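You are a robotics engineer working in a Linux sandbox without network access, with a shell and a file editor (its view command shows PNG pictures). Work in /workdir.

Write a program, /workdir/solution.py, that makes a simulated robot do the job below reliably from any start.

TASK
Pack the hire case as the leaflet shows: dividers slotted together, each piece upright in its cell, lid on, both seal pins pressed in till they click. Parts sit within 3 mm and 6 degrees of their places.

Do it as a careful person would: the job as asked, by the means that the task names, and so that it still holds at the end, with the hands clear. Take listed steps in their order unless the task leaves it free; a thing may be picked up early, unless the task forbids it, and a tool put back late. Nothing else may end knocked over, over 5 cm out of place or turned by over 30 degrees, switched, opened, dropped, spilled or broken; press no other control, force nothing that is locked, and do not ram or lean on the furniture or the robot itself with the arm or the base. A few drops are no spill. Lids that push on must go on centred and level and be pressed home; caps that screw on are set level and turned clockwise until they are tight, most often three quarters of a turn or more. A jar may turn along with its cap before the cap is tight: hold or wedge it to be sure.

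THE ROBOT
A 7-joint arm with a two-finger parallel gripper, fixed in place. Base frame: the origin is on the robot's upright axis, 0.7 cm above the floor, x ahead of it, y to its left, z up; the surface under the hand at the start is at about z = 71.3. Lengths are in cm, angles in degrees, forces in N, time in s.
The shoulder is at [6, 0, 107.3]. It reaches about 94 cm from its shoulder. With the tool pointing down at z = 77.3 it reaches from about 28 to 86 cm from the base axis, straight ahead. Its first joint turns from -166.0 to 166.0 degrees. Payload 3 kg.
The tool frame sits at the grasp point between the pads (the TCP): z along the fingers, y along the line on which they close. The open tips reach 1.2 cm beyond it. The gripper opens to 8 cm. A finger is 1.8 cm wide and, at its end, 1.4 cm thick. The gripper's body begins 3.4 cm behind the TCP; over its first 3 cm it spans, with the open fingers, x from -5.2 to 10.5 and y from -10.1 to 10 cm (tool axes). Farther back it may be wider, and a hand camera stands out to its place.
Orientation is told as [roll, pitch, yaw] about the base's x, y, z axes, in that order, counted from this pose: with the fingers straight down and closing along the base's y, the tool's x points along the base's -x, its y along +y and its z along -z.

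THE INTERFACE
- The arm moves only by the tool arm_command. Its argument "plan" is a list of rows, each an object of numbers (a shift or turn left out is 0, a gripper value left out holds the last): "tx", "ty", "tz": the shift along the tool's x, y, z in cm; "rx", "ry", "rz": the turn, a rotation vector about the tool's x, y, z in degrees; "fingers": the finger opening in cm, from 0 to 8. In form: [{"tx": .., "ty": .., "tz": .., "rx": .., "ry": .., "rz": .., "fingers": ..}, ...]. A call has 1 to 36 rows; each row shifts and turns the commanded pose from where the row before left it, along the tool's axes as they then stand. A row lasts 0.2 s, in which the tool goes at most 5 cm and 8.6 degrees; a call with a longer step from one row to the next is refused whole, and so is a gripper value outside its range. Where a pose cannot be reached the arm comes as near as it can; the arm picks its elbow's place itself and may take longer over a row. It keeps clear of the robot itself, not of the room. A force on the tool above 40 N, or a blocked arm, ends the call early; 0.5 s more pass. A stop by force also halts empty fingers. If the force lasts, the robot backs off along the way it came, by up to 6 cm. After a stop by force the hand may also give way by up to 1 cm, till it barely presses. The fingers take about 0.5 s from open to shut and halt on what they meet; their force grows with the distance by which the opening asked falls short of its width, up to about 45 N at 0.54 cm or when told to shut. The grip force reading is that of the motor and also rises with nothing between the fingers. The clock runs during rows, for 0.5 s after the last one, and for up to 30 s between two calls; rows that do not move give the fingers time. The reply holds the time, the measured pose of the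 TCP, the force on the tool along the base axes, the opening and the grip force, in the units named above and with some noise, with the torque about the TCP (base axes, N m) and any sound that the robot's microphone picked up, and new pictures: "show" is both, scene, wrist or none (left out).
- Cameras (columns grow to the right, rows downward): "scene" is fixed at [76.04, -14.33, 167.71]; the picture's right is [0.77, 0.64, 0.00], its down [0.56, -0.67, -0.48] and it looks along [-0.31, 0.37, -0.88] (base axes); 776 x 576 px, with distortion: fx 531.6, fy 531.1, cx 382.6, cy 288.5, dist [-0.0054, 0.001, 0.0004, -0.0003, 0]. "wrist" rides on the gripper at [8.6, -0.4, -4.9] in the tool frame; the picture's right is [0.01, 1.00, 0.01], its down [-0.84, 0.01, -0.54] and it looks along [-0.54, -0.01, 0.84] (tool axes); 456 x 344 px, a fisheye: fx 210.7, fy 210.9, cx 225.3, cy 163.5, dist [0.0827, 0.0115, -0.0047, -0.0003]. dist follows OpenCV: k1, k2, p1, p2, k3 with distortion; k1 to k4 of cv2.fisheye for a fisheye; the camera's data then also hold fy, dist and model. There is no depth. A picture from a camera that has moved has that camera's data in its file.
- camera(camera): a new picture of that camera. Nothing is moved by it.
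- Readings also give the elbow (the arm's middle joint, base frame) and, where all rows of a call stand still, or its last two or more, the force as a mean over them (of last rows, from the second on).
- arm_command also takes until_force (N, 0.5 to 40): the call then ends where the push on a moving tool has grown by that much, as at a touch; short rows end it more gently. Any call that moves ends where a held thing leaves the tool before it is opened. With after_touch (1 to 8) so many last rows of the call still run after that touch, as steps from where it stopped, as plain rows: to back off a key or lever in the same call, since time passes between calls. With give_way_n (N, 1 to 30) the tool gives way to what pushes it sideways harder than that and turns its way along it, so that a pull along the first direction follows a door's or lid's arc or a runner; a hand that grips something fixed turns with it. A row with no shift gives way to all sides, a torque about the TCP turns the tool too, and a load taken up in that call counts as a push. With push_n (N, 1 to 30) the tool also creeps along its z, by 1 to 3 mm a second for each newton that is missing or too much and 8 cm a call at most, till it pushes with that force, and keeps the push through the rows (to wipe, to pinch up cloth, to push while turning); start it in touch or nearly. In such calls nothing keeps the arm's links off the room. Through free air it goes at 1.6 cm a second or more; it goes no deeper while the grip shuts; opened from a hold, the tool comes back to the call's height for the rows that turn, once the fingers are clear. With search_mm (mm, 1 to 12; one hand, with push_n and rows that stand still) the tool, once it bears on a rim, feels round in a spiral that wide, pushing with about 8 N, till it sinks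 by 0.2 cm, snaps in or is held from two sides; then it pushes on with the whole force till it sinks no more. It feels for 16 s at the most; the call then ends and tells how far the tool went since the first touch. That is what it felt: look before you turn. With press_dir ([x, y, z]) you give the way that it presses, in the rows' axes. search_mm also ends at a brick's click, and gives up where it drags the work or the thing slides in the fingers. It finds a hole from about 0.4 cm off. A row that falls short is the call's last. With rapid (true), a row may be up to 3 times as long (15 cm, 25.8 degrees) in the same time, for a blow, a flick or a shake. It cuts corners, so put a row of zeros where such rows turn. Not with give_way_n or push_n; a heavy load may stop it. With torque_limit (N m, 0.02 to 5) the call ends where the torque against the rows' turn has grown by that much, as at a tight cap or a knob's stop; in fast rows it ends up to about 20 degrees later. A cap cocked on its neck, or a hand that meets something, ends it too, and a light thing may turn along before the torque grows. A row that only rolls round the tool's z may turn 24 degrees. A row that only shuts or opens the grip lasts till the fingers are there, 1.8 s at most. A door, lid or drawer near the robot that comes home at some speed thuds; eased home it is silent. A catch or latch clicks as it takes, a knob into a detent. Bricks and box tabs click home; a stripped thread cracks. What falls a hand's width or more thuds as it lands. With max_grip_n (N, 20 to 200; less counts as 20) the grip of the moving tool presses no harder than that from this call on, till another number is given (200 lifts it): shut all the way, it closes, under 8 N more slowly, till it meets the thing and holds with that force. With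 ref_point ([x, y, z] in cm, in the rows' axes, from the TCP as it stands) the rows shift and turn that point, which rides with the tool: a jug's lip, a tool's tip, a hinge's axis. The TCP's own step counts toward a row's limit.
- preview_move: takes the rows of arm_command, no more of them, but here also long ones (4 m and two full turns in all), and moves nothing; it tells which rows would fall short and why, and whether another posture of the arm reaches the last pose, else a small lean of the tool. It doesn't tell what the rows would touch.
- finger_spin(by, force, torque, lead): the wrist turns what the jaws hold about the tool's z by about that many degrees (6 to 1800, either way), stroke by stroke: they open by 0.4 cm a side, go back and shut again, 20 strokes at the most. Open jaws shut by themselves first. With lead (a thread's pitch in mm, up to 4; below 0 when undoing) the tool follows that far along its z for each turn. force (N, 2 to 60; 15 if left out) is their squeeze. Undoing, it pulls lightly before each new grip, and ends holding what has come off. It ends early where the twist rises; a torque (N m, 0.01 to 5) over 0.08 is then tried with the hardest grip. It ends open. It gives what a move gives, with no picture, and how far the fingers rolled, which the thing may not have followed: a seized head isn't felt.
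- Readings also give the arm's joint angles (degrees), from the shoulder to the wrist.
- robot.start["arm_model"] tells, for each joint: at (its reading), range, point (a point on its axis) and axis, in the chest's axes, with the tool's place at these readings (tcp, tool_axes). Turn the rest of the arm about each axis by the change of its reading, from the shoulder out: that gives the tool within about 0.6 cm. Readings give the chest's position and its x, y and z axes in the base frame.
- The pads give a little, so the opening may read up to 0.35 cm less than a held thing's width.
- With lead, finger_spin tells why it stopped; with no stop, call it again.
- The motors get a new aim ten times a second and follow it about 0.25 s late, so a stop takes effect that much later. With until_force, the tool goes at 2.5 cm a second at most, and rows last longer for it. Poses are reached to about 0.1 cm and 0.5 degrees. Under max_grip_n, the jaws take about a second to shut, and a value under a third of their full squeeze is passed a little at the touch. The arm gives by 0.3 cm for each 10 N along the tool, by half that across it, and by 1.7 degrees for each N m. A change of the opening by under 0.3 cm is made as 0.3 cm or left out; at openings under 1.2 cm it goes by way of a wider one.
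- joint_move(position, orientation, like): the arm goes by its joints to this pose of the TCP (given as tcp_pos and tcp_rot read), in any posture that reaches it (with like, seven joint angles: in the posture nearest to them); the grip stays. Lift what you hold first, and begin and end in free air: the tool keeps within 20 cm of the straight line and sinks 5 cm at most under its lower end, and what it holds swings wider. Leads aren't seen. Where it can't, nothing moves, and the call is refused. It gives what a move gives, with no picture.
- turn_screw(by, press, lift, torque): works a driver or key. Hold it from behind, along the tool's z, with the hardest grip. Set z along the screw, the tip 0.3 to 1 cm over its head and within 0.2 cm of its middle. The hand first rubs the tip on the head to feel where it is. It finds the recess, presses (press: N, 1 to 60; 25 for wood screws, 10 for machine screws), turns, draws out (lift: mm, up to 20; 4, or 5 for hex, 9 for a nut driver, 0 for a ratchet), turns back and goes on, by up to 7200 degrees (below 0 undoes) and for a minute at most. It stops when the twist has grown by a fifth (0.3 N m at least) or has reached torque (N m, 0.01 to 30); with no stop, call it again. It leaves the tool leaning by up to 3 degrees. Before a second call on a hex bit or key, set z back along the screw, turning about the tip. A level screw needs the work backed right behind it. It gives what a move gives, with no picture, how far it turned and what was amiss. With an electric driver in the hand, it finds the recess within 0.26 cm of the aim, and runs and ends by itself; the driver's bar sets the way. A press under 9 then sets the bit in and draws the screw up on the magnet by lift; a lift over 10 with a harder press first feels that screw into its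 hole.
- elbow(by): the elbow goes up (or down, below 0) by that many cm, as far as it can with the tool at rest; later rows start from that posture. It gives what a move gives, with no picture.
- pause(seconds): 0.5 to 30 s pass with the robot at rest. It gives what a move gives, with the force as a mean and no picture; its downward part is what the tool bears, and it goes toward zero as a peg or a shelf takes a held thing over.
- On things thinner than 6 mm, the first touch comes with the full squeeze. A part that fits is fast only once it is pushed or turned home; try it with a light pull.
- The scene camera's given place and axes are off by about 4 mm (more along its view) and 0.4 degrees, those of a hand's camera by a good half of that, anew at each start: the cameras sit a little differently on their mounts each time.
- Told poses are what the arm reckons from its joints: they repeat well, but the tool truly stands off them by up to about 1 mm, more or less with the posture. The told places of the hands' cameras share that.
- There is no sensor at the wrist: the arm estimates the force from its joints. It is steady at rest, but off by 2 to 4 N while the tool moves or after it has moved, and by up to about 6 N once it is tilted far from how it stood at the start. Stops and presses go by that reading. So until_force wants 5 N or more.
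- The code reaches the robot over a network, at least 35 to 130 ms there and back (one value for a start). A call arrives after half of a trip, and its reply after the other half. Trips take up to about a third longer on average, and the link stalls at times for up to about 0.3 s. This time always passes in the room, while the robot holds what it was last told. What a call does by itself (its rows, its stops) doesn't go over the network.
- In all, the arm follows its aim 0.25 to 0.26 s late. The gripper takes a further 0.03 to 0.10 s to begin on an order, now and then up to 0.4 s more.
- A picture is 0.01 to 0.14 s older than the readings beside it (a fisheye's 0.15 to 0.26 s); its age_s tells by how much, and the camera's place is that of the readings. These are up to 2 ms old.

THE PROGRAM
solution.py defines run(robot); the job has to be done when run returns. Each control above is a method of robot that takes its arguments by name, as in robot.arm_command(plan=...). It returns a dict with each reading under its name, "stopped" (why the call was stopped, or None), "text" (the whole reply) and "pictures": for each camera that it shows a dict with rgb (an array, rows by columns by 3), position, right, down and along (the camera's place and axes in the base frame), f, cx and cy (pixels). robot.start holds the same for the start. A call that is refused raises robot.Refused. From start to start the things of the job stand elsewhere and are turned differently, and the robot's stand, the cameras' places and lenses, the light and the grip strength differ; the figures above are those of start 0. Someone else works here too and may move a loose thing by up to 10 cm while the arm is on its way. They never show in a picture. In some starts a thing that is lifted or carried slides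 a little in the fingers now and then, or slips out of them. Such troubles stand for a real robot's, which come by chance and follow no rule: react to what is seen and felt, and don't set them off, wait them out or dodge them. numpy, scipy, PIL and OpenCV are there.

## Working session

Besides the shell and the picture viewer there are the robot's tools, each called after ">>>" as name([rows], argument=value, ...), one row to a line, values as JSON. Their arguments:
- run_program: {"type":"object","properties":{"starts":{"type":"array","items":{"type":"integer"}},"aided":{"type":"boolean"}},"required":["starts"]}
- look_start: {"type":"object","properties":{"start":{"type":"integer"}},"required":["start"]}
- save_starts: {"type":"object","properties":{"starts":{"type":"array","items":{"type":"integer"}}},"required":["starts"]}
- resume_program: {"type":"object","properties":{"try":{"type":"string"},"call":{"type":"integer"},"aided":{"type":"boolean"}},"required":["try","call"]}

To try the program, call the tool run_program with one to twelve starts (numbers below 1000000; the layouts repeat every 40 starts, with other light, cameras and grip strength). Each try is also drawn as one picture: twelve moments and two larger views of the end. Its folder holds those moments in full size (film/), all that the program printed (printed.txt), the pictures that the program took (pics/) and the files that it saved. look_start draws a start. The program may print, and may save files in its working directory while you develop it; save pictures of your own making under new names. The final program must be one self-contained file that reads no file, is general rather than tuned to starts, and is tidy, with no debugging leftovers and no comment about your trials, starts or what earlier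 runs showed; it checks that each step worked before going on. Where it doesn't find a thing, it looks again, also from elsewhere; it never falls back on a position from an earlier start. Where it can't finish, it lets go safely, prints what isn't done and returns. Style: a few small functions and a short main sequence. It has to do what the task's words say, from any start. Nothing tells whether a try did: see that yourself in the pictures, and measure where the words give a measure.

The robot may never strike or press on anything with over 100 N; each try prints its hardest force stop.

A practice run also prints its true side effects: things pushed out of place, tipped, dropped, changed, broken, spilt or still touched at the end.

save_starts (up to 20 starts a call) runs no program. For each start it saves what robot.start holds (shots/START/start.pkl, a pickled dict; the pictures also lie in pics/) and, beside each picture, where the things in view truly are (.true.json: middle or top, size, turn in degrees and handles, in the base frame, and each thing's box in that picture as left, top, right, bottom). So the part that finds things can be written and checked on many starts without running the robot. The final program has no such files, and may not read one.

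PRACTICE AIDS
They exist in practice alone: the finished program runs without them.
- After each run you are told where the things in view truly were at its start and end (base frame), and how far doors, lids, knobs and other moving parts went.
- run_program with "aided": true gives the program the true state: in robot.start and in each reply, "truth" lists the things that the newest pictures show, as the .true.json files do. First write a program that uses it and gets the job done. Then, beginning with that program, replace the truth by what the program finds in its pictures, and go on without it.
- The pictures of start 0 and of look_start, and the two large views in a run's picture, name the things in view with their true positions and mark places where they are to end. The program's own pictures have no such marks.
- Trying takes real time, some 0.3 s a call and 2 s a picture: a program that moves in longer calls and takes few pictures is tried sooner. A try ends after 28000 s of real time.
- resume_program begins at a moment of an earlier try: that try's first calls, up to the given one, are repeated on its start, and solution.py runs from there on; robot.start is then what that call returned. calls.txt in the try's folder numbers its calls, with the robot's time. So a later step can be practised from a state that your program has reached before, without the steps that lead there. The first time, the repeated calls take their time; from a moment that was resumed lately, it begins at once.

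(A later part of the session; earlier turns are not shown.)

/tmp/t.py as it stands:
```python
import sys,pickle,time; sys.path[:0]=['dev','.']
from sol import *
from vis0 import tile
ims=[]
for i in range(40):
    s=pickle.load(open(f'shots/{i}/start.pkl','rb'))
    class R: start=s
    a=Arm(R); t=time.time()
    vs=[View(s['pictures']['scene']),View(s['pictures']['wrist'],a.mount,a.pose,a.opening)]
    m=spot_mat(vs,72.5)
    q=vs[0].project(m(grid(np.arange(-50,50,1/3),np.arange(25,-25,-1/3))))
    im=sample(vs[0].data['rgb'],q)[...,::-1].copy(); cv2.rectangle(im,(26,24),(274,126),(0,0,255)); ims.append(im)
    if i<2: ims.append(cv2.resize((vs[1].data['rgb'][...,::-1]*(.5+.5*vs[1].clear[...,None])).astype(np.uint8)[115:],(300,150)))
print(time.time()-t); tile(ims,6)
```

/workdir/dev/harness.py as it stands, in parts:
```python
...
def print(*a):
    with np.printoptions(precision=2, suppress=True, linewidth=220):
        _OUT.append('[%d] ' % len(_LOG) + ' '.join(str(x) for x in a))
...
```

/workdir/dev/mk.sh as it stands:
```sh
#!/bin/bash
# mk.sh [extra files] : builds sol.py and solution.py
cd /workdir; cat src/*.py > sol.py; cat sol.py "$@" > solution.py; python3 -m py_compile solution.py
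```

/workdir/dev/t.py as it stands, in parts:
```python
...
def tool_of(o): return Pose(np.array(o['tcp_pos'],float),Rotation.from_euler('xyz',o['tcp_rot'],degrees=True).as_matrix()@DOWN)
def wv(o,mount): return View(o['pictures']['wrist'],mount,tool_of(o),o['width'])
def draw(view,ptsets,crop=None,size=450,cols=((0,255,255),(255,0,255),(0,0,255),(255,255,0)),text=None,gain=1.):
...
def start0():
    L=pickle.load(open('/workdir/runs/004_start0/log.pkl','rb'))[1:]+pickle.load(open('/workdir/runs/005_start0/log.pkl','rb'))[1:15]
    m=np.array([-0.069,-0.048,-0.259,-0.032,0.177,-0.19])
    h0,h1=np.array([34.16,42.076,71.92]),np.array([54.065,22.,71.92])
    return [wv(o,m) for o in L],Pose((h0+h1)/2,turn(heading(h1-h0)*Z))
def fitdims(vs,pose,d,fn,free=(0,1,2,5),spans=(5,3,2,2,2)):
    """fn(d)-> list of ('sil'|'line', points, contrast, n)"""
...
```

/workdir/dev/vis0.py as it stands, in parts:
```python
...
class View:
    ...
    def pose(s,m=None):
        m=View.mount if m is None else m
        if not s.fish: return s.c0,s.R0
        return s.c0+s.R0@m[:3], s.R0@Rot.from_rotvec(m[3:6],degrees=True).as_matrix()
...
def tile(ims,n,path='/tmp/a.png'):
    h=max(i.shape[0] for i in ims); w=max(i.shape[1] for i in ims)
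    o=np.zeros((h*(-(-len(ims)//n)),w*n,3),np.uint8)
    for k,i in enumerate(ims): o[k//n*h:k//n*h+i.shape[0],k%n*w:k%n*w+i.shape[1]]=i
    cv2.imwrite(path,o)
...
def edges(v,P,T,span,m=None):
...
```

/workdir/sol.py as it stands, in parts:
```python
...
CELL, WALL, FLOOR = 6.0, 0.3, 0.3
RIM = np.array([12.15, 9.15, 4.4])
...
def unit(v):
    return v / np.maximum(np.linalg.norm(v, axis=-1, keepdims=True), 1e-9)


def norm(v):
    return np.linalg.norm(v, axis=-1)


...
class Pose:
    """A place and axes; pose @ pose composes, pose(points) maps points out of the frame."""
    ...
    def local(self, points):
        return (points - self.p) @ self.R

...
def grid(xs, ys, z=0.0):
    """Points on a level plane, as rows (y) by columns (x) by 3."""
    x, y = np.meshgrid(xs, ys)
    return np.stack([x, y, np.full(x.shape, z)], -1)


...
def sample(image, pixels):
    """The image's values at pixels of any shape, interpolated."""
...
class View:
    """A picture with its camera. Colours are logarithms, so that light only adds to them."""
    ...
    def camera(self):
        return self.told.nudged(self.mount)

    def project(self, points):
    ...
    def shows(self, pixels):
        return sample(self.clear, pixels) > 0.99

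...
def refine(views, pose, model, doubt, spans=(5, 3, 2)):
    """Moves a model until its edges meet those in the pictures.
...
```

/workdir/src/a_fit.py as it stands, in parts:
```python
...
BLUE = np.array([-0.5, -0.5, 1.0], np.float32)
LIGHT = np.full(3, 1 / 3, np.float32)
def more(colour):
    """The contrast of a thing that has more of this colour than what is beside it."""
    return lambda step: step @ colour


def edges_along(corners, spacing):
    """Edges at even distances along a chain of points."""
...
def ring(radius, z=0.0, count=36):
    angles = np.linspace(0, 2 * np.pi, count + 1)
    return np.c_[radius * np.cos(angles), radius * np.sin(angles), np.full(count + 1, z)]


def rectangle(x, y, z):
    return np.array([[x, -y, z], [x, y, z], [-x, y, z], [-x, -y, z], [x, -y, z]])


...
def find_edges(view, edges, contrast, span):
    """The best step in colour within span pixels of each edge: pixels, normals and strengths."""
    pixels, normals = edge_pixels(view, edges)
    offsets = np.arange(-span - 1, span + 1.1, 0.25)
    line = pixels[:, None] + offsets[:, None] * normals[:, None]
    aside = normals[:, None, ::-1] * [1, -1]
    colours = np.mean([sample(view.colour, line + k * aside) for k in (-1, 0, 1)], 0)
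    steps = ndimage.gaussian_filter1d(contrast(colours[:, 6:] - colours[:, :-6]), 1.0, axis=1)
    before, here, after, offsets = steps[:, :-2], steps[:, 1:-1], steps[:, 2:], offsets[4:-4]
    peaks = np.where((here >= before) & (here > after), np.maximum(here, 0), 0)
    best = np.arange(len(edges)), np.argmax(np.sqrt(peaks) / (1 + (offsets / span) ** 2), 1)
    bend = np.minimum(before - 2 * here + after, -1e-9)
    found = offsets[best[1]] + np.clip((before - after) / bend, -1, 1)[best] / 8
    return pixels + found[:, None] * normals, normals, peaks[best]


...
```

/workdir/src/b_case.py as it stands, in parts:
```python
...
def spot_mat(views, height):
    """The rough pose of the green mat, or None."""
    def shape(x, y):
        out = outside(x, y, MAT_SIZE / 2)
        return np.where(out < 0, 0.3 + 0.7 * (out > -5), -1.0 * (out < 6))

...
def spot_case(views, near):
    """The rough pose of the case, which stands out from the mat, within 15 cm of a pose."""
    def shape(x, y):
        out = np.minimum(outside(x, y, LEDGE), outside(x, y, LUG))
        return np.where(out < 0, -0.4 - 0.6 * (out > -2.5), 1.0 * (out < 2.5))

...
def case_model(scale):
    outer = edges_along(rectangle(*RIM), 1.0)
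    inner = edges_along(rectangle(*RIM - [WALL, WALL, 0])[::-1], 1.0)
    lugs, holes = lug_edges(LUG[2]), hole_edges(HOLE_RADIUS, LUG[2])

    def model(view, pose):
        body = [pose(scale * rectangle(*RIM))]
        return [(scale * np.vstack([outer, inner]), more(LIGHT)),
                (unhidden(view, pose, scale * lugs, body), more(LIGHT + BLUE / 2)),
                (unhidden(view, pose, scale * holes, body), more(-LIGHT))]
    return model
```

>>> run_program(starts=[0,1,2,3,4,5,6,7], aided=true)

```text
start 0: the program ran to its end; ended at 56 s after 17 calls; force stops 0; side effects: none; picture: runs/010_start0/film.png
truly, at the start (base frame, cm): long divider middle [15.4, 44.8, 73.8], turned 135.0 degrees; long divider middle [17.2, 46.6, 73.8], turned 135.0 degrees; short divider middle [10.0, 39.5, 73.8], turned 135.0 degrees; short divider middle [12.3, 39.4, 73.8], turned 135.0 degrees; short divider middle [13.6, 43.1, 73.8], turned 135.0 degrees; shot glass middle [24.2, 20.6, 74.5], turned -178.0 degrees; shot glass middle [32.1, 12.3, 74.5], turned 31.0 degrees; shot glass middle [72.3, 13.3, 74.8], turned 153.0 degrees; shot glass middle [62.0, 34.0, 74.5], turned 35.0 degrees; votive glass middle [58.7, -12.7, 74.1], turned -154.0 degrees; votive glass middle [76.4, 5.2, 74.1], turned -153.0 degrees; votive glass middle [65.1, 25.0, 74.7], turned -31.0 degrees; votive glass middle [47.6, 8.6, 74.7], turned 37.0 degrees; sauce pot middle [51.0, -1.2, 74.6], turned 104.0 degrees; sauce pot middle [62.8, -6.5, 74.3], turned 109.0 degrees; sauce pot middle [59.1, 12.3, 74.6], turned 93.0 degrees
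truly, at the end (base frame, cm): long divider middle [15.4, 44.8, 73.8], turned 135.0 degrees; long divider middle [17.2, 46.6, 73.8], turned 135.0 degrees; short divider middle [10.0, 39.5, 73.8], turned 135.0 degrees; short divider middle [12.3, 39.4, 73.8], turned 135.0 degrees; short divider middle [13.6, 43.1, 73.8], turned 135.0 degrees; shot glass middle [24.2, 20.6, 74.5], turned -178.0 degrees; shot glass middle [32.1, 12.3, 74.5], turned 31.0 degrees; shot glass middle [72.3, 13.3, 74.8], turned 153.0 degrees; shot glass middle [62.0, 34.0, 74.5], turned 35.0 degrees; votive glass middle [58.7, -12.7, 74.1], turned -154.0 degrees; votive glass middle [76.4, 5.2, 74.1], turned -153.0 degrees; votive glass middle [65.1, 25.0, 74.7], turned -31.0 degrees; votive glass middle [47.6, 8.6, 74.7], turned 37.0 degrees; sauce pot middle [51.0, -1.2, 74.6], turned 104.0 degrees; sauce pot middle [62.8, -6.5, 74.3], turned 109.0 degrees; sauce pot middle [59.1, 12.3, 74.6], turned 93.0 degrees
cpu 1 calls 18 pics 18

start 1: the program ran to its end; ended at 56 s after 17 calls; force stops 0; side effects: none; picture: runs/010_start1/film.png
truly, at the start (base frame, cm): long divider middle [16.4, 62.9, 75.3], turned 143.0 degrees; long divider middle [16.9, 66.2, 75.3], turned 139.0 degrees; short divider middle [11.0, 57.9, 75.3], turned 139.0 degrees; short divider middle [12.0, 60.5, 75.3], turned 139.0 degrees; short divider middle [13.6, 62.4, 75.3], turned 139.0 degrees; shot glass middle [63.7, 35.3, 76.3], turned -47.0 degrees; shot glass middle [65.4, 12.6, 75.8], turned -161.0 degrees; shot glass middle [76.7, 45.3, 75.8], turned 125.0 degrees; shot glass middle [57.8, 32.7, 76.3], turned 163.0 degrees; votive glass middle [52.4, 18.4, 76.0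], turned 61.0 degrees; votive glass middle [46.0, 23.1, 75.9], turned -38.0 degrees; votive glass middle [84.5, 35.8, 75.7], turned 131.0 degrees; votive glass middle [64.1, 51.6, 76.2], turned -140.0 degrees; sauce pot middle [37.2, 34.4, 76.1], turned 40.0 degrees; sauce pot middle [70.8, 18.5, 75.6], turned -76.0 degrees; sauce pot middle [79.3, 29.9, 75.6], turned 146.0 degrees
truly, at the end (base frame, cm): long divider middle [16.4, 62.9, 75.3], turned 143.0 degrees; long divider middle [16.9, 66.2, 75.3], turned 139.0 degrees; short divider middle [11.0, 57.9, 75.3], turned 139.0 degrees; short divider middle [12.0, 60.5, 75.3], turned 139.0 degrees; short divider middle [13.6, 62.4, 75.3], turned 139.0 degrees; shot glass middle [63.7, 35.3, 76.3], turned -47.0 degrees; shot glass middle [65.4, 12.6, 75.8], turned -161.0 degrees; shot glass middle [76.7, 45.3, 75.8], turned 125.0 degrees; shot glass middle [57.8, 32.7, 76.3], turned 163.0 degrees; votive glass middle [52.4, 18.4, 76.0], turned 61.0 degrees; votive glass middle [46.0, 23.1, 75.9], turned -38.0 degrees; votive glass middle [84.5, 35.8, 75.7], turned 131.0 degrees; votive glass middle [64.1, 51.6, 76.2], turned -140.0 degrees; sauce pot middle [37.2, 34.4, 76.1], turned 40.0 degrees; sauce pot middle [70.8, 18.5, 75.6], turned -76.0 degrees; sauce pot middle [79.3, 29.9, 75.6], turned 146.0 degrees
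cpu 1 calls 18 pics 18

start 2: the program ran to its end; ended at 57 s after 17 calls; force stops 0; side effects: none; picture: runs/010_start2/film.png
truly, at the start (base frame, cm): long divider middle [17.8, 44.6, 74.3], turned 130.0 degrees; long divider middle [19.8, 46.3, 74.3], turned 130.0 degrees; short divider middle [13.6, 38.6, 74.3], turned 133.0 degrees; short divider middle [13.9, 41.3, 74.3], turned 130.0 degrees; short divider middle [15.8, 43.0, 74.3], turned 130.0 degrees; shot glass middle [44.8, 7.0, 75.3], turned -14.0 degrees; shot glass middle [59.5, 35.4, 75.0], turned -49.0 degrees; shot glass middle [67.1, 26.5, 75.0], turned -80.0 degrees; shot glass middle [69.3, 2.4, 75.3], turned 77.0 degrees; votive glass middle [45.6, -5.7, 75.0], turned -16.0 degrees; votive glass middle [61.6, 16.2, 75.2], turned -75.0 degrees; votive glass middle [37.6, 7.3, 75.2], turned -137.0 degrees; votive glass middle [76.3, -2.7, 74.7], turned 136.0 degrees; sauce pot middle [58.1, -16.2, 74.6], turned 156.0 degrees; sauce pot middle [61.0, 0.0, 75.1], turned 82.0 degrees; sauce pot middle [80.1, 10.8, 74.9], turned -31.0 degrees
truly, at the end (base frame, cm): long divider middle [17.8, 44.6, 74.3], turned 130.0 degrees; long divider middle [19.8, 46.3, 74.3], turned 130.0 degrees; short divider middle [13.6, 38.6, 74.3], turned 133.0 degrees; short divider middle [13.9, 41.3, 74.3], turned 130.0 degrees; short divider middle [15.8, 43.0, 74.3], turned 130.0 degrees; shot glass middle [44.8, 7.0, 75.3], turned -14.0 degrees; shot glass middle [59.5, 35.4, 75.0], turned -49.0 degrees; shot glass middle [67.1, 26.5, 75.0], turned -80.0 degrees; shot glass middle [69.3, 2.4, 75.3], turned 77.0 degrees; votive glass middle [45.6, -5.7, 75.0], turned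 -16.0 degrees; votive glass middle [61.6, 16.2, 75.2], turned -75.0 degrees; votive glass middle [37.6, 7.3, 75.2], turned -137.0 degrees; votive glass middle [76.3, -2.7, 74.7], turned 136.0 degrees; sauce pot middle [58.1, -16.2, 74.6], turned 156.0 degrees; sauce pot middle [61.0, 0.0, 75.1], turned 82.0 degrees; sauce pot middle [80.1, 10.8, 74.9], turned -31.0 degrees
cpu 1 calls 18 pics 18

start 3: the program ran to its end; ended at 57 s after 17 calls; force stops 0; side effects: none; picture: runs/010_start3/film.png
truly, at the start (base frame, cm): long divider middle [9.3, 52.1, 74.0], turned 136.0 degrees; long divider middle [11.2, 54.0, 74.0], turned 136.0 degrees; short divider middle [3.7, 46.3, 74.0], turned 136.0 degrees; short divider middle [5.5, 48.2, 74.0], turned 136.0 degrees; short divider middle [7.4, 50.1, 74.0], turned 136.0 degrees; shot glass middle [43.4, 14.4, 75.1], turned -24.0 degrees; shot glass middle [54.1, 23.2, 75.1], turned 179.0 degrees; shot glass middle [55.6, -0.3, 75.1], turned 34.0 degrees; shot glass middle [53.9, 13.0, 75.1], turned -144.0 degrees; votive glass middle [60.9, 22.1, 75.0], turned 119.0 degrees; votive glass middle [51.0, -0.5, 75.0], turned -123.0 degrees; votive glass middle [59.0, 36.7, 75.0], turned 39.0 degrees; votive glass middle [60.0, 29.0, 75.0], turned -19.0 degrees; sauce pot middle [50.1, 5.5, 74.9], turned -20.0 degrees; sauce pot middle [66.6, 4.5, 74.7], turned 42.0 degrees; sauce pot middle [31.9, 21.1, 74.9], turned 5.0 degrees
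truly, at the end (base frame, cm): long divider middle [9.3, 52.1, 74.0], turned 136.0 degrees; long divider middle [11.2, 54.0, 74.0], turned 136.0 degrees; short divider middle [3.7, 46.3, 74.0], turned 136.0 degrees; short divider middle [5.5, 48.2, 74.0], turned 136.0 degrees; short divider middle [7.4, 50.1, 74.0], turned 136.0 degrees; shot glass middle [43.4, 14.4, 75.1], turned -24.0 degrees; shot glass middle [54.1, 23.2, 75.1], turned 179.0 degrees; shot glass middle [55.6, -0.3, 75.1], turned 34.0 degrees; shot glass middle [53.9, 13.0, 75.1], turned -144.0 degrees; votive glass middle [60.9, 22.1, 75.0], turned 119.0 degrees; votive glass middle [51.0, -0.5, 75.0], turned -123.0 degrees; votive glass middle [59.0, 36.7, 75.0], turned 39.0 degrees; votive glass middle [60.0, 29.0, 75.0], turned -19.0 degrees; sauce pot middle [50.1, 5.5, 74.9], turned -20.0 degrees; sauce pot middle [66.6, 4.5, 74.7], turned 42.0 degrees; sauce pot middle [31.9, 21.1, 74.9], turned 5.0 degrees
cpu 1 calls 18 pics 18

start 4: the program ran to its end; ended at 57 s after 17 calls; force stops 0; side effects: none; picture: runs/010_start4/film.png
truly, at the start (base frame, cm): long divider middle [16.2, 61.5, 74.4], turned 137.0 degrees; long divider middle [18.7, 63.7, 74.4], turned 136.0 degrees; short divider middle [11.7, 56.4, 74.4], turned 136.0 degrees; short divider middle [13.5, 58.2, 74.4], turned 136.0 degrees; short divider middle [15.4, 58.9, 74.4], turned 136.0 degrees; shot glass middle [57.9, 13.0, 75.4], turned 19.0 degrees; shot glass middle [62.8, 6.5, 74.9], turned 54.0 degrees; shot glass middle [68.1, 31.7, 75.4], turned -29.0 degrees; shot glass middle [54.9, 61.0, 74.9], turned 2.0 degrees; votive glass middle [45.6, 23.6, 75.3], turned 108.0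 degrees; votive glass middle [58.4, 26.9, 75.3], turned 11.0 degrees; votive glass middle [80.1, 36.8, 75.1], turned -59.0 degrees; votive glass middle [77.3, 21.0, 74.8], turned -164.0 degrees; sauce pot middle [51.6, 18.7, 75.3], turned 84.0 degrees; sauce pot middle [43.1, 32.4, 75.3], turned -112.0 degrees; sauce pot middle [63.8, 38.1, 75.3], turned -45.0 degrees
truly, at the end (base frame, cm): long divider middle [16.2, 61.5, 74.4], turned 137.0 degrees; long divider middle [18.7, 63.7, 74.4], turned 136.0 degrees; short divider middle [11.7, 56.4, 74.4], turned 136.0 degrees; short divider middle [13.5, 58.2, 74.4], turned 136.0 degrees; short divider middle [15.4, 58.9, 74.4], turned 136.0 degrees; shot glass middle [57.9, 13.0, 75.4], turned 19.0 degrees; shot glass middle [62.8, 6.5, 74.9], turned 54.0 degrees; shot glass middle [68.1, 31.7, 75.4], turned -29.0 degrees; shot glass middle [54.9, 61.0, 74.9], turned 2.0 degrees; votive glass middle [45.6, 23.6, 75.3], turned 108.0 degrees; votive glass middle [58.4, 26.9, 75.3], turned 11.0 degrees; votive glass middle [80.1, 36.8, 75.1], turned -59.0 degrees; votive glass middle [77.3, 21.0, 74.8], turned -164.0 degrees; sauce pot middle [51.6, 18.7, 75.3], turned 84.0 degrees; sauce pot middle [43.1, 32.4, 75.3], turned -112.0 degrees; sauce pot middle [63.8, 38.1, 75.3], turned -45.0 degrees
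cpu 1 calls 18 pics 18

start 5: the program ran to its end; ended at 57 s after 17 calls; force stops 0; side effects: none; picture: runs/010_start5/film.png
truly, at the start (base frame, cm): long divider middle [17.5, 59.8, 74.5], turned 136.0 degrees; long divider middle [19.3, 61.7, 74.5], turned 136.0 degrees; short divider middle [13.8, 52.0, 74.5], turned 130.0 degrees; short divider middle [13.9, 56.0, 74.5], turned -50.0 degrees; short divider middle [14.9, 59.2, 74.5], turned 133.0 degrees; shot glass middle [63.1, 34.7, 75.6], turned -172.0 degrees; shot glass middle [41.4, 25.1, 75.6], turned 41.0 degrees; shot glass middle [69.4, 42.7, 75.6], turned -135.0 degrees; shot glass middle [77.9, 17.7, 75.0], turned 139.0 degrees; votive glass middle [28.9, 36.2, 75.5], turned 45.0 degrees; votive glass middle [65.9, 24.5, 75.5], turned -29.0 degrees; votive glass middle [74.3, 36.5, 75.5], turned 157.0 degrees; votive glass middle [84.1, 28.1, 75.5], turned -85.0 degrees; sauce pot middle [66.0, 9.1, 75.4], turned 144.0 degrees; sauce pot middle [68.8, 17.6, 75.4], turned -39.0 degrees; sauce pot middle [74.3, 23.1, 75.4], turned 67.0 degrees
truly, at the end (base frame, cm): long divider middle [17.5, 59.8, 74.5], turned 136.0 degrees; long divider middle [19.3, 61.7, 74.5], turned 136.0 degrees; short divider middle [13.8, 52.0, 74.5], turned 130.0 degrees; short divider middle [13.9, 56.0, 74.5], turned -50.0 degrees; short divider middle [14.9, 59.2, 74.5], turned 133.0 degrees; shot glass middle [63.1, 34.7, 75.6], turned -172.0 degrees; shot glass middle [41.4, 25.1, 75.6], turned 41.0 degrees; shot glass middle [69.4, 42.7, 75.6], turned -135.0 degrees; shot glass middle [77.9, 17.7, 75.0], turned 139.0 degrees; votive glass middle [28.9, 36.2, 75.5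], turned 45.0 degrees; votive glass middle [65.9, 24.5, 75.5], turned -29.0 degrees; votive glass middle [74.3, 36.5, 75.5], turned 157.0 degrees; votive glass middle [84.1, 28.1, 75.5], turned -85.0 degrees; sauce pot middle [66.0, 9.1, 75.4], turned 144.0 degrees; sauce pot middle [68.8, 17.6, 75.4], turned -39.0 degrees; sauce pot middle [74.3, 23.1, 75.4], turned 67.0 degrees
cpu 1 calls 18 pics 18

start 6: the program ran to its end; ended at 57 s after 17 calls; force stops 0; side effects: none; picture: runs/010_start6/film.png
truly, at the start (base frame, cm): long divider middle [7.5, 49.3, 74.0], turned 138.0 degrees; long divider middle [9.3, 51.3, 74.0], turned 138.0 degrees; short divider middle [0.7, 43.0, 74.0], turned 137.0 degrees; short divider middle [3.9, 45.3, 74.0], turned 138.0 degrees; short divider middle [5.7, 47.3, 74.0], turned 138.0 degrees; shot glass middle [41.4, 4.0, 74.8], turned -110.0 degrees; shot glass middle [55.4, 5.9, 75.1], turned -141.0 degrees; shot glass middle [70.3, 21.8, 75.1], turned 105.0 degrees; shot glass middle [58.5, 30.4, 75.1], turned 174.0 degrees; votive glass middle [59.6, -3.6, 74.7], turned 58.0 degrees; votive glass middle [29.3, 19.8, 75.0], turned 11.0 degrees; votive glass middle [68.7, 10.3, 75.0], turned -4.0 degrees; votive glass middle [36.9, 13.7, 75.0], turned 72.0 degrees; sauce pot middle [70.1, 28.9, 74.6], turned -170.0 degrees; sauce pot middle [48.2, -1.7, 74.7], turned 64.0 degrees; sauce pot middle [54.9, 21.9, 74.9], turned -122.0 degrees
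truly, at the end (base frame, cm): long divider middle [7.5, 49.3, 74.0], turned 138.0 degrees; long divider middle [9.3, 51.3, 74.0], turned 138.0 degrees; short divider middle [0.7, 43.0, 74.0], turned 137.0 degrees; short divider middle [3.9, 45.3, 74.0], turned 138.0 degrees; short divider middle [5.7, 47.3, 74.0], turned 138.0 degrees; shot glass middle [41.4, 4.0, 74.8], turned -110.0 degrees; shot glass middle [55.4, 5.9, 75.1], turned -141.0 degrees; shot glass middle [70.3, 21.8, 75.1], turned 105.0 degrees; shot glass middle [58.5, 30.4, 75.1], turned 174.0 degrees; votive glass middle [59.6, -3.6, 74.7], turned 58.0 degrees; votive glass middle [29.3, 19.8, 75.0], turned 11.0 degrees; votive glass middle [68.7, 10.3, 75.0], turned -4.0 degrees; votive glass middle [36.9, 13.7, 75.0], turned 72.0 degrees; sauce pot middle [70.1, 28.9, 74.6], turned -170.0 degrees; sauce pot middle [48.2, -1.7, 74.7], turned 64.0 degrees; sauce pot middle [54.9, 21.9, 74.9], turned -122.0 degrees
cpu 1 calls 18 pics 18

start 7: the program ran to its end; ended at 56 s after 17 calls; force stops 0; side effects: none; picture: runs/010_start7/film.png
truly, at the start (base frame, cm): long divider middle [21.1, 47.0, 73.7], turned 131.0 degrees; long divider middle [24.5, 47.5, 73.7], turned 138.0 degrees; short divider middle [14.5, 42.6, 73.7], turned 131.0 degrees; short divider middle [17.2, 43.6, 73.7], turned 131.0 degrees; short divider middle [17.8, 46.3, 73.7], turned 135.0 degrees; shot glass middle [58.9, -9.1, 74.8], turned 27.0 degrees; shot glass middle [39.0, 14.4, 74.8], turned -95.0 degrees; shot glass middle [63.7, 17.3, 74.8], turned -55.0 degrees; shot glass middle [73.6, 27.5, 74.5], turned -119.0 degrees; votive glass middle [69.5, 4.0, 74.7], turned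 -163.0 degrees; votive glass middle [82.8, 9.4, 74.7], turned -173.0 degrees; votive glass middle [50.1, 5.1, 74.7], turned -59.0 degrees; votive glass middle [76.9, 5.5, 74.7], turned -146.0 degrees; sauce pot middle [59.0, 6.7, 74.6], turned 38.0 degrees; sauce pot middle [71.3, -5.6, 74.3], turned 39.0 degrees; sauce pot middle [73.5, 16.2, 74.6], turned -69.0 degrees
truly, at the end (base frame, cm): long divider middle [21.1, 47.0, 73.7], turned 131.0 degrees; long divider middle [24.5, 47.5, 73.7], turned 138.0 degrees; short divider middle [14.5, 42.6, 73.7], turned 131.0 degrees; short divider middle [17.2, 43.6, 73.7], turned 131.0 degrees; short divider middle [17.8, 46.3, 73.7], turned 135.0 degrees; shot glass middle [58.9, -9.1, 74.8], turned 27.0 degrees; shot glass middle [39.0, 14.4, 74.8], turned -95.0 degrees; shot glass middle [63.7, 17.3, 74.8], turned -55.0 degrees; shot glass middle [73.6, 27.5, 74.5], turned -119.0 degrees; votive glass middle [69.5, 4.0, 74.7], turned -163.0 degrees; votive glass middle [82.8, 9.4, 74.7], turned -173.0 degrees; votive glass middle [50.1, 5.1, 74.7], turned -59.0 degrees; votive glass middle [76.9, 5.5, 74.7], turned -146.0 degrees; sauce pot middle [59.0, 6.7, 74.6], turned 38.0 degrees; sauce pot middle [71.3, -5.6, 74.3], turned 39.0 degrees; sauce pot middle [73.5, 16.2, 74.6], turned -69.0 degrees
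cpu 1 calls 18 pics 18
```

```bash
cd /workdir; for d in runs/01*; do echo $d $(tail -2 $d/out.txt | head -1); done
```

```text
runs/010_start0 [6] [44.13 32.02 71.93] -45.31064306366717 0.9683511421293857 0.9423076923076923 [-0.04 -0.02 -0.32 0.03 0.15 -0.17]
runs/010_start1 [6] [44.94 53.92 73.29] -40.15704227740782 0.9706343406599641 0.8887959866220736 [ 0.15 -0.22 0.27 -0.24 0.1 -0.36]
runs/010_start2 [6] [46.07 29.08 72.44] -50.33969204215506 0.9987657104732417 0.8725 [ 0.03 -0.16 0.32 -0.18 0.02 0.14]
runs/010_start3 [6] [40.36 38.68 72.23] -44.1922439815406 1.0358630121694925 0.9306599832915622 [ 0.23 0.04 -0.19 -0.02 0.1 -0.16]
runs/010_start4 [6] [46.25 49.76 72.58] -43.51278706938342 0.9774228277777028 0.8877721943048577 [-0.12 0.07 0.42 0.28 0.04 -0.01]
runs/010_start5 [6] [47.61 47.09 72.49] -43.481914518355694 1.0030823772370001 0.8132328308207705 [-0.11 -0.13 0.02 -0.13 0.28 -0.52]
runs/010_start6 [6] [38.87 37.43 71.95] -41.59037377331663 1.0326664513723647 0.9538590604026845 [ 0.34 -0.02 -0.56 -0.17 0.19 -0.41]
runs/010_start7 [6] [50.2 31.84 71.91] -48.78156768811788 1.0079255477744589 0.8431208053691275 [-0.01 -0.15 -0.11 -0.12 -0.06 -0.38]
```

```bash
cd /workdir && cat >> dev/t.py <<'E'
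import os
class Run:
    def __init__(s,path):
        s.path=path=glob.glob('/workdir/runs/'+path)[0]; s.L=pickle.load(open(path+'/log.pkl','rb')); s.mount=np.zeros(6); s.k=int(path.split('start')[-1].split('_')[0])
        s.files={}
        for cam in ('wrist','scene'):
            fs=sorted(glob.glob(path+'/pics/*_%s.png'%cam),key=lambda f:int(f.split('/')[-1].split('_')[0]))
            idx=[i for i,l in enumerate(s.L) if cam in l[2]['pictures']]
            s.files[cam]=dict(zip(idx,fs[len(fs)-len(idx):]))
        s.idx=list(s.files['wrist']); s.cache={}
        s.truth=s.L[0][2].get('truth')
        if os.path.exists(path+'/cal.pkl'):
            p,R,s.scale,m=pickle.load(open(path+'/cal.pkl','rb')); s.case=Pose(p,R); s.mount[:]=m
    def view(s,i,cam='wrist'):
        if (i,cam) not in s.cache:
            o=s.L[i][2]; o['pictures'][cam]['rgb']=cv2.imread(s.files[cam][i])[...,::-1].copy()
            s.cache[i,cam]=wv(o,s.mount) if cam=='wrist' else View(o['pictures'][cam])
        return s.cache[i,cam]
    @property
    def V(s): return [s.view(i) for i in s.idx]
    def things(s):
        T=[]
        for l in s.L:
            for t in l[2].get('truth') or []:
                if not any(u['name']==t['name'] and norm(np.subtract(u['centre'],t['centre']))<1 for u in T): T.append(t)
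        return T
def ortho(views,frame,ur,vr,z,ppc=8):
    P=frame(grid(np.arange(*ur,1/ppc),np.arange(vr[1],vr[0],-1/ppc),z)); best=np.zeros(P.shape[:2]); out=np.zeros(P.shape,np.uint8)
    for v in views:
        q=v.project(P); w=v.shows(q)*(unit(v.camera.p-P)[...,2]); m=w>best; best[m]=w[m]; out[m]=sample(v.data['rgb'],q)[m][:,::-1]
    return out
E
python3 - <<'E'
exec(open('/workdir/dev/t.py').read())
ims=[]
for k in range(8):
    r=Run('010_start%d'%k); r.mount[:]=0; V=r.V
    mat=spot_mat([r.view(0,'scene'),V[0]],72.5)
    case=spot_case(V[1:2],mat); f=refine(V[1:2],case,case_model(1),[1,1,1,0,0,3],(6,4,2))
    f=refine(V[1:6],f.pose,case_model(1),[1,1,2,0,0,3,.04,.2,.2,.3,.3,.3,.3],(8,5,3,2)); s=f.growth
    f=refine(V[1:8],f.pose,case_model(s),[1,1,2,0,0,3,.04,.2,.2,.3,.3,.3,.3],(4,2,2)); s*=f.growth; print(k,f.pose.p,round(s,4),round(f.support,2),r.mount)
    f=refine(V[1:],f.pose,case_model(s),[1,1,2,0,0,3,.04,.2,.2,.3,.3,.3,.3],(3,2,2)); s*=f.growth; print(k,f.pose.p,round(s,4),round(f.support,2),r.mount)
    pickle.dump((f.pose.p,f.pose.R,s,r.mount),open(r.path+'/cal.pkl','wb'))
    T=r.things(); print('   ',len(T),T[0]['foot_top_z'],{t['name'][:6]:(np.array(t['size'])/s).round(2).tolist() for t in T if t['tilt']==0})
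    ims.append(ortho(V[8:]+V[2:4],f.pose,(-50,54),(-30,32),0,5.8))
tile(ims,3)
E
```

```text
0 [44.12  32.015 71.882] 0.9649 0.95 [-0.016 -0.079 -0.178 -0.039  0.132 -0.405]
0 [44.123 32.016 71.904] 0.9658 0.91 [-0.006 -0.036 -0.215  0.037  0.083 -0.277]
    16 [71.9, 75.6] {'long d': [23.4, 0.31, 3.83], 'short ': [17.4, 0.31, 3.83], 'shot g': [4.66, 4.66, 6.01], 'votive': [4.66, 4.66, 5.8], 'sauce ': [4.66, 4.66, 5.59]}
1 [44.936 53.912 73.355] 0.9652 0.89 [ 0.188 -0.174  0.351 -0.149  0.012  0.066]
1 [44.935 53.908 73.404] 0.9663 0.85 [ 0.185 -0.135  0.284 -0.094  0.019  0.043]
    16 [73.4, 77.1] {'long d': [23.39, 0.31, 3.83], 'short ': [17.39, 0.31, 3.83], 'shot g': [4.66, 4.66, 6.0], 'votive': [4.66, 4.66, 5.8], 'sauce ': [4.66, 4.66, 5.59]}
2 [46.053 29.061 72.468] 0.9894 0.88 [-0.066 -0.153  0.556 -0.139  0.224 -0.104]
2 [46.061 29.06  72.469] 0.9911 0.86 [ 0.039 -0.099  0.529 -0.014 -0.036 -0.109]
    16 [72.4, 76.2] {'long d': [23.41, 0.3, 3.83], 'short ': [17.46, 0.3, 3.83], 'shot g': [4.64, 4.64, 5.95], 'votive': [4.64, 4.64, 5.75], 'sauce ': [4.64, 4.64, 5.55]}
3 [40.335 38.677 72.211] 1.0345 0.92 [ 0.332  0.017 -0.122 -0.032 -0.075 -0.227]
3 [40.337 38.681 72.191] 1.0348 0.88 [ 0.196  0.027 -0.116 -0.038  0.113  0.17 ]
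    16 [72.0, 76.0] {'long d': [23.39, 0.29, 3.87], 'short ': [17.49, 0.29, 3.87], 'shot g': [4.64, 4.64, 5.99], 'votive': [4.64, 4.64, 5.8], 'sauce ': [4.64, 4.64, 5.61]}
4 [46.252 49.736 72.66 ] 0.9735 0.9 [-0.137  0.136  0.461  0.392  0.033  0.161]
4 [46.252 49.733 72.64 ] 0.9749 0.86 [-0.096  0.176  0.459  0.471 -0.084  0.195]
    16 [72.5, 76.3] {'long d': [23.39, 0.31, 3.9], 'short ': [17.44, 0.31, 3.9], 'shot g': [4.62, 4.62, 5.95], 'votive': [4.62, 4.62, 5.74], 'sauce ': [4.62, 4.62, 5.64]}
5 [47.612 47.079 72.533] 1.0019 0.81 [-0.036 -0.106  0.02  -0.142  0.109 -0.049]
5 [47.611 47.082 72.694] 1.0059 0.77 [-0.025 -0.023 -0.228 -0.089  0.087  0.065]
    16 [72.5, 76.4] {'long d': [23.36, 0.3, 3.88], 'short ': [17.4, 0.3, 3.88], 'shot g': [4.57, 4.57, 5.96], 'votive': [4.57, 4.57, 5.77], 'sauce ': [4.57, 4.57, 5.57]}
6 [38.866 37.416 72.054] 1.0282 0.96 [ 0.355  0.045 -0.514 -0.077  0.139 -0.322]
6 [38.864 37.421 72.035] 1.0299 0.92 [ 0.349  0.082 -0.542  0.003  0.106 -0.224]
    16 [72.0, 76.0] {'long d': [23.4, 0.29, 3.88], 'short ': [17.48, 0.29, 3.88], 'shot g': [4.66, 4.66, 6.02], 'votive': [4.66, 4.66, 5.83], 'sauce ': [4.66, 4.66, 5.63]}
7 [50.192 31.839 71.984] 1.0095 0.87 [-0.046 -0.039 -0.227  0.035  0.004 -0.578]
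7 [50.202 31.847 71.939] 1.0096 0.82 [-0.021 -0.036 -0.186  0.107 -0.093 -0.458]
    16 [71.8, 75.6] {'long d': [23.38, 0.3, 3.86], 'short ': [17.43, 0.3, 3.86], 'shot g': [4.66, 4.66, 5.94], 'votive': [4.66, 4.66, 5.74], 'sauce ': [4.66, 4.66, 5.65]}
```

View /tmp/a.png

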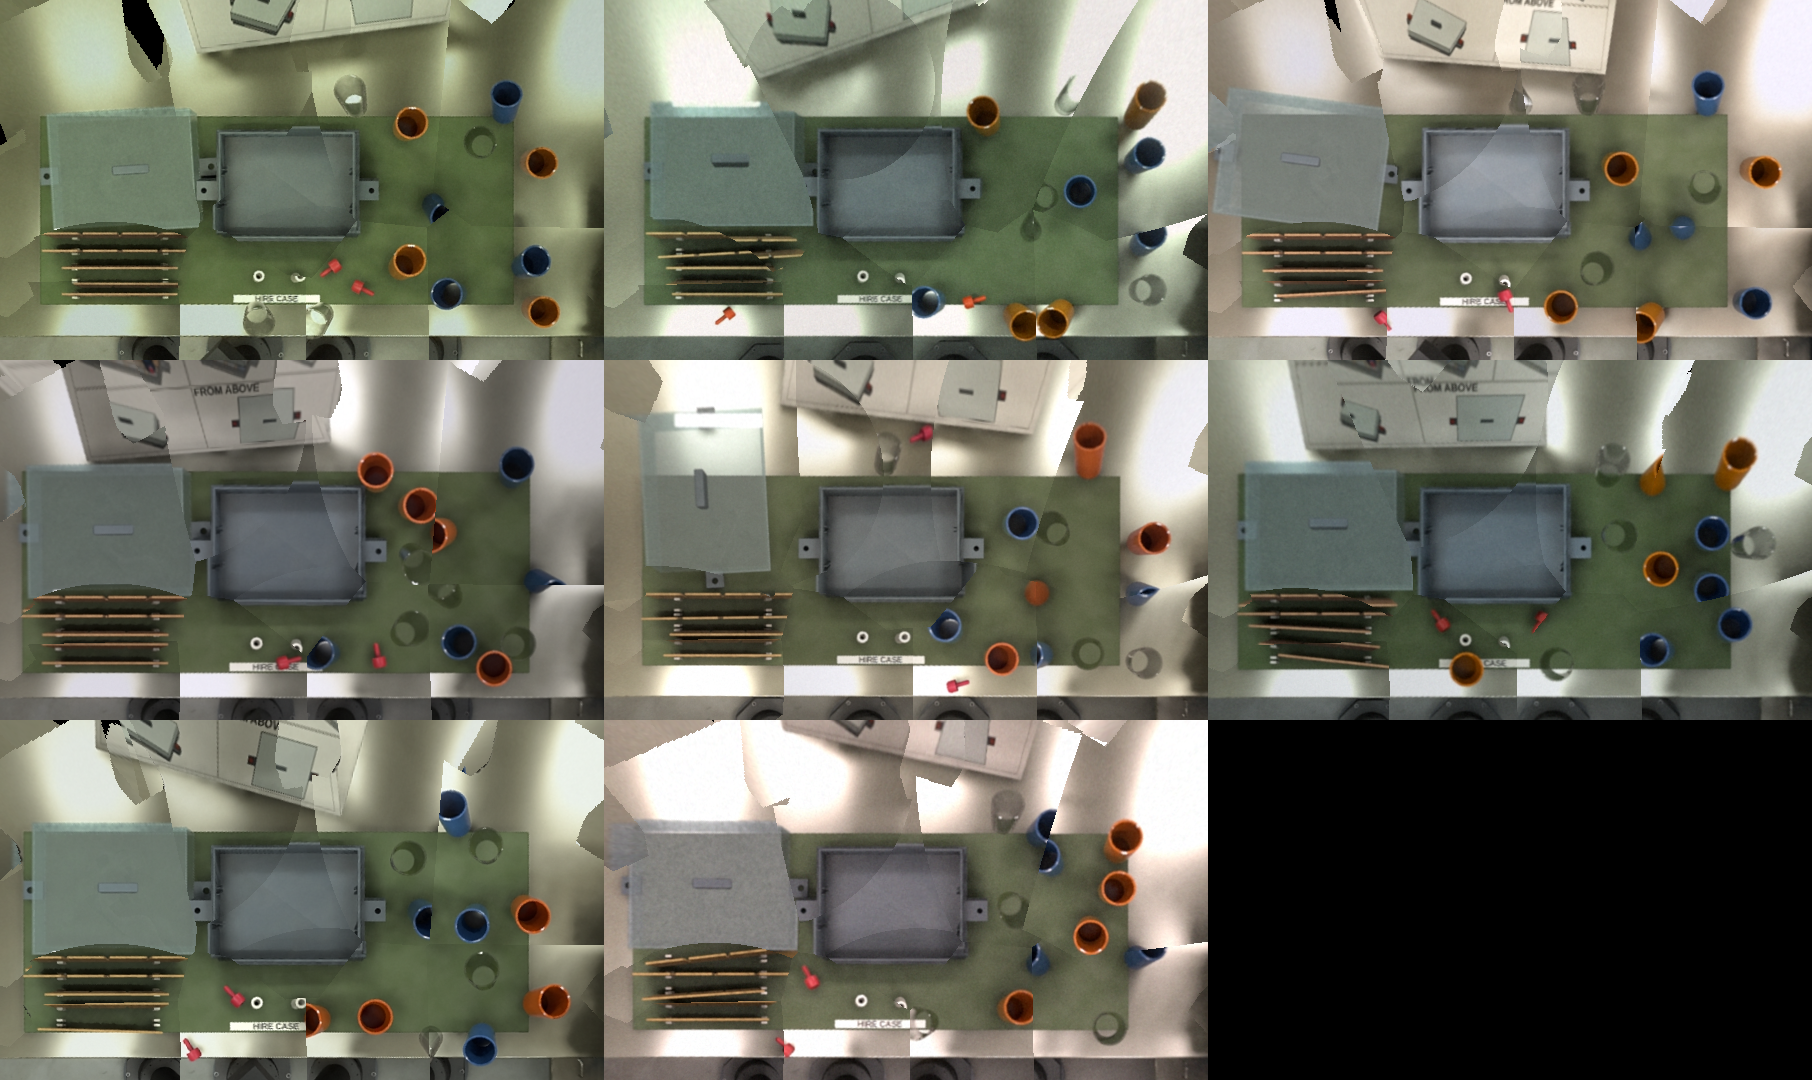

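```bash
cd /workdir && python3 - <<'E'
exec(open('/workdir/dev/t.py').read())
np.set_printoptions(precision=2)
for k in (0,3,5,7):
    r=Run('010_start%d'%k); V=r.V; out=[]
    for v in V[1:8]:
        f=refine([v],r.case,case_model(r.scale),[1,1,1,0,0,3],(3,2,2)); out.append(np.r_[r.case.local(f.pose.p),f.pose.yaw-r.case.yaw,f.support])
    print(k,[round(v.data['age_s'],2) for v in V[1:4]],V[1].data['f']); print(np.array(out).T)
r=Run('010_start5'); V=r.V
tile([draw(v,[r.case(e[:,0]) for e,c in case_model(r.scale)(v,r.case)],True,600,gain=1.5) for v in (V[3],V[6],V[7])],3)
E
```

```text
0 [0.19, 0.2, 0.21] 210.7
[[ 0.05  0.    0.02  0.02 -0.02 -0.02 -0.01]
 [-0.01  0.    0.03 -0.02  0.02 -0.06 -0.  ]
 [-0.04  0.    0.    0.   -0.01  0.01 -0.01]
 [-0.    0.03 -0.08 -0.06 -0.07 -0.05 -0.02]
 [ 0.95  0.99  0.82  1.    0.98  0.93  1.  ]]
3 [0.25, 0.25, 0.24] 187.3
[[ 0.04  0.02  0.01  0.03  0.04 -0.03 -0.03]
 [-0.03 -0.    0.02  0.03  0.01 -0.04  0.02]
 [-0.04  0.02 -0.01  0.   -0.02  0.01 -0.01]
 [-0.08  0.07 -0.03  0.11 -0.03 -0.03 -0.09]
 [ 0.93  0.96  0.88  0.93  0.92  0.92  1.  ]]
5 [0.24, 0.24, 0.22] 192.7
[[ 0.17  0.03 -0.03 -0.04  0.01  0.01 -0.01]
 [-0.01  0.02  0.    0.03  0.02 -0.01 -0.01]
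 [-0.09 -0.03 -0.03 -0.03 -0.    0.    0.05]
 [-0.41  0.25  0.03  0.03 -0.    0.06  0.01]
 [ 0.78  0.81  0.81  0.87  0.91  0.92  0.95]]
7 [0.2, 0.2, 0.2] 192.3
[[ 0.04 -0.02  0.01  0.03  0.    0.01 -0.01]
 [-0.05 -0.05  0.    0.01  0.01 -0.04  0.01]
 [-0.12  0.03  0.01  0.01 -0.   -0.01  0.02]
 [ 0.07  0.07 -0.12 -0.03 -0.06 -0.01 -0.  ]
 [ 0.74  0.96  0.77  0.91  0.87  0.93  1.  ]]
```

View /tmp/a.png

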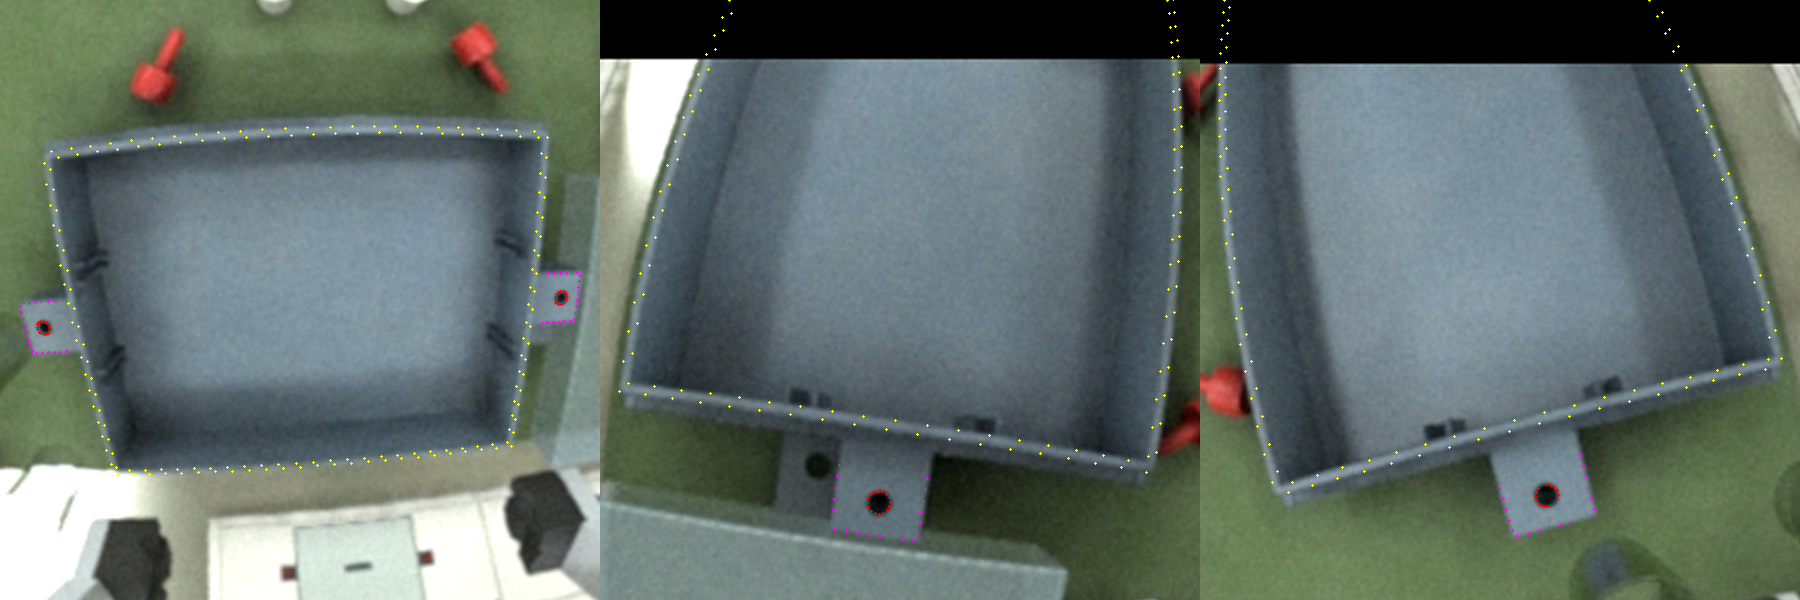

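```bash
cd /workdir && python3 - <<'E'
s=open('src/a_fit.py').read()
s=s.replace('''    return lambda step: step @ colour
''','''    return lambda steps, zoom: steps @ colour


def differs(steps, zoom):
    """The contrast of a thing of any colour."""
    return norm(steps) / np.sqrt(3)


def stripe(colour, width):
    """The contrast of a narrow face whose middle runs along the edge."""
    def contrast(steps, zoom):
        rise, half = steps @ colour, round(2 * np.clip(width * zoom, 2, 8))
        return np.sqrt(np.roll(rise, half, 1).clip(0) * np.roll(-rise, -half, 1).clip(0))
    return contrast
''')
s=s.replace("offsets = np.arange(-span - 1, span + 1.1, 0.25)","offsets = np.arange(-span - 5, span + 5.1, 0.25)")
s=s.replace('''    steps = ndimage.gaussian_filter1d(contrast(colours[:, 6:] - colours[:, :-6]), 1.0, axis=1)
    before, here, after, offsets = steps[:, :-2], steps[:, 1:-1], steps[:, 2:], offsets[4:-4]
''','''    zoom = view.data["f"] * np.sum(1 / norm(edges[:, 0] - view.told.p)) / max(len(edges), 1)
    steps = contrast(ndimage.gaussian_filter1d(colours[:, 6:] - colours[:, :-6], 1.0, axis=1), zoom)
    before, here, after, offsets = steps[:, 16:-18], steps[:, 17:-17], steps[:, 18:-16], offsets[20:-20]
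''')
open('src/a_fit.py','w').write(s)
s=open('src/b_case.py').read()
s=s.replace('''    outer = edges_along(rectangle(*RIM), 1.0)
    inner = edges_along(rectangle(*RIM - [WALL, WALL, 0])[::-1], 1.0)
''','''    rim = edges_along(rectangle(*RIM - [WALL / 2, WALL / 2, 0]), 0.7)
''').replace("(scale * np.vstack([outer, inner]), more(LIGHT))","(scale * rim, stripe(LIGHT, WALL))")
open('src/b_case.py','w').write(s)
E
dev/mk.sh; python3 - <<'E'
exec(open('/workdir/dev/t.py').read())
ims=[]
def fc(d):
    hx,r,ex,w,zl,rx,ry,rz=d
    out=[]
    for m in ([1,1,1],[-1,-1,1]):
        out+=[('line',(ring(r,zl)+hx*X)*m,more(-LIGHT),16),('line',np.array([[ex-2,-w,zl],[ex,-w,zl],[ex,w,zl],[ex-2,w,zl]])*m,more(LIGHT+BLUE*.5),24)]
    return out+[('line',rectangle(rx,ry,rz),stripe(LIGHT,.3),120)]
for k in range(8):
    r=Run('010_start%d'%k); V=r.V; T=r.things(); s=r.scale
    f=refine(V[2:8],r.case,case_model(s),[1,1,2,0,0,3,.04,.3,.3,.3,.3,.3,.3],(4,2,2)); s*=f.growth
    C2,d,e,pts=fitdims(V[2:8],f.pose,np.array([14.65,.4,15.8,1.5,3.2,12,9,4.4])*s,fc,(0,1,5),(3,2,2))
    print(k,f.pose.p,round(s,4),round(T[0]['size'][0]/23.4,3),T[0]['foot_top_z'][0],round(T[0]['centre'][2]-1.93*s,2),round(f.support,2),d/s)
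    for t in [t for t in T if 'shot' in t['name']][1::2]:
        c=np.array(t['centre']); vs=sorted([v for v in V[2:] if v.shows(v.project(c+ring(3,0,6))).all()],key=lambda v:norm(v.camera.p-c))
        ims+=[draw(v,[],c+np.vstack([ring(2.4,3),ring(2.4,-3)]),230) for v in vs[:2]]
tile(ims,8)
E
```

```text
0 [44.119 32.012 71.879] 0.965 0.966 71.9 71.94 0.95 [14.657  0.361 15.783  1.542  3.18  11.997  9.003  4.409]
1 [44.939 53.913 73.283] 0.9653 0.966 73.4 73.44 0.9 [14.648  0.326 15.795  1.546  3.199 11.998  9.008  4.39 ]
2 [46.061 29.06  72.429] 0.9892 0.991 72.4 72.39 0.91 [14.645  0.316 15.821  1.57   3.176 11.992  8.999  4.41 ]
3 [40.348 38.673 72.205] 1.0347 1.034 72.0 72.0 0.94 [14.665  0.297 15.837  1.558  3.142 11.995  9.003  4.393]
4 [46.255 49.738 72.615] 0.973 0.974 72.5 72.52 0.89 [14.634  0.303 15.818  1.56   3.182 11.993  8.998  4.402]
5 [47.615 47.085 72.54 ] 1.0021 1.004 72.5 72.57 0.9 [14.649  0.296 15.825  1.569  3.156 11.995  9.001  4.396]
6 [38.869 37.418 72.039] 1.0284 1.03 72.0 72.02 0.96 [14.671  0.367 15.817  1.543  3.139 11.993  9.003  4.407]
7 [50.196 31.827 71.982] 1.0117 1.009 71.8 71.75 0.89 [14.655  0.3   15.83   1.555  3.132 11.997  8.997  4.409]
```

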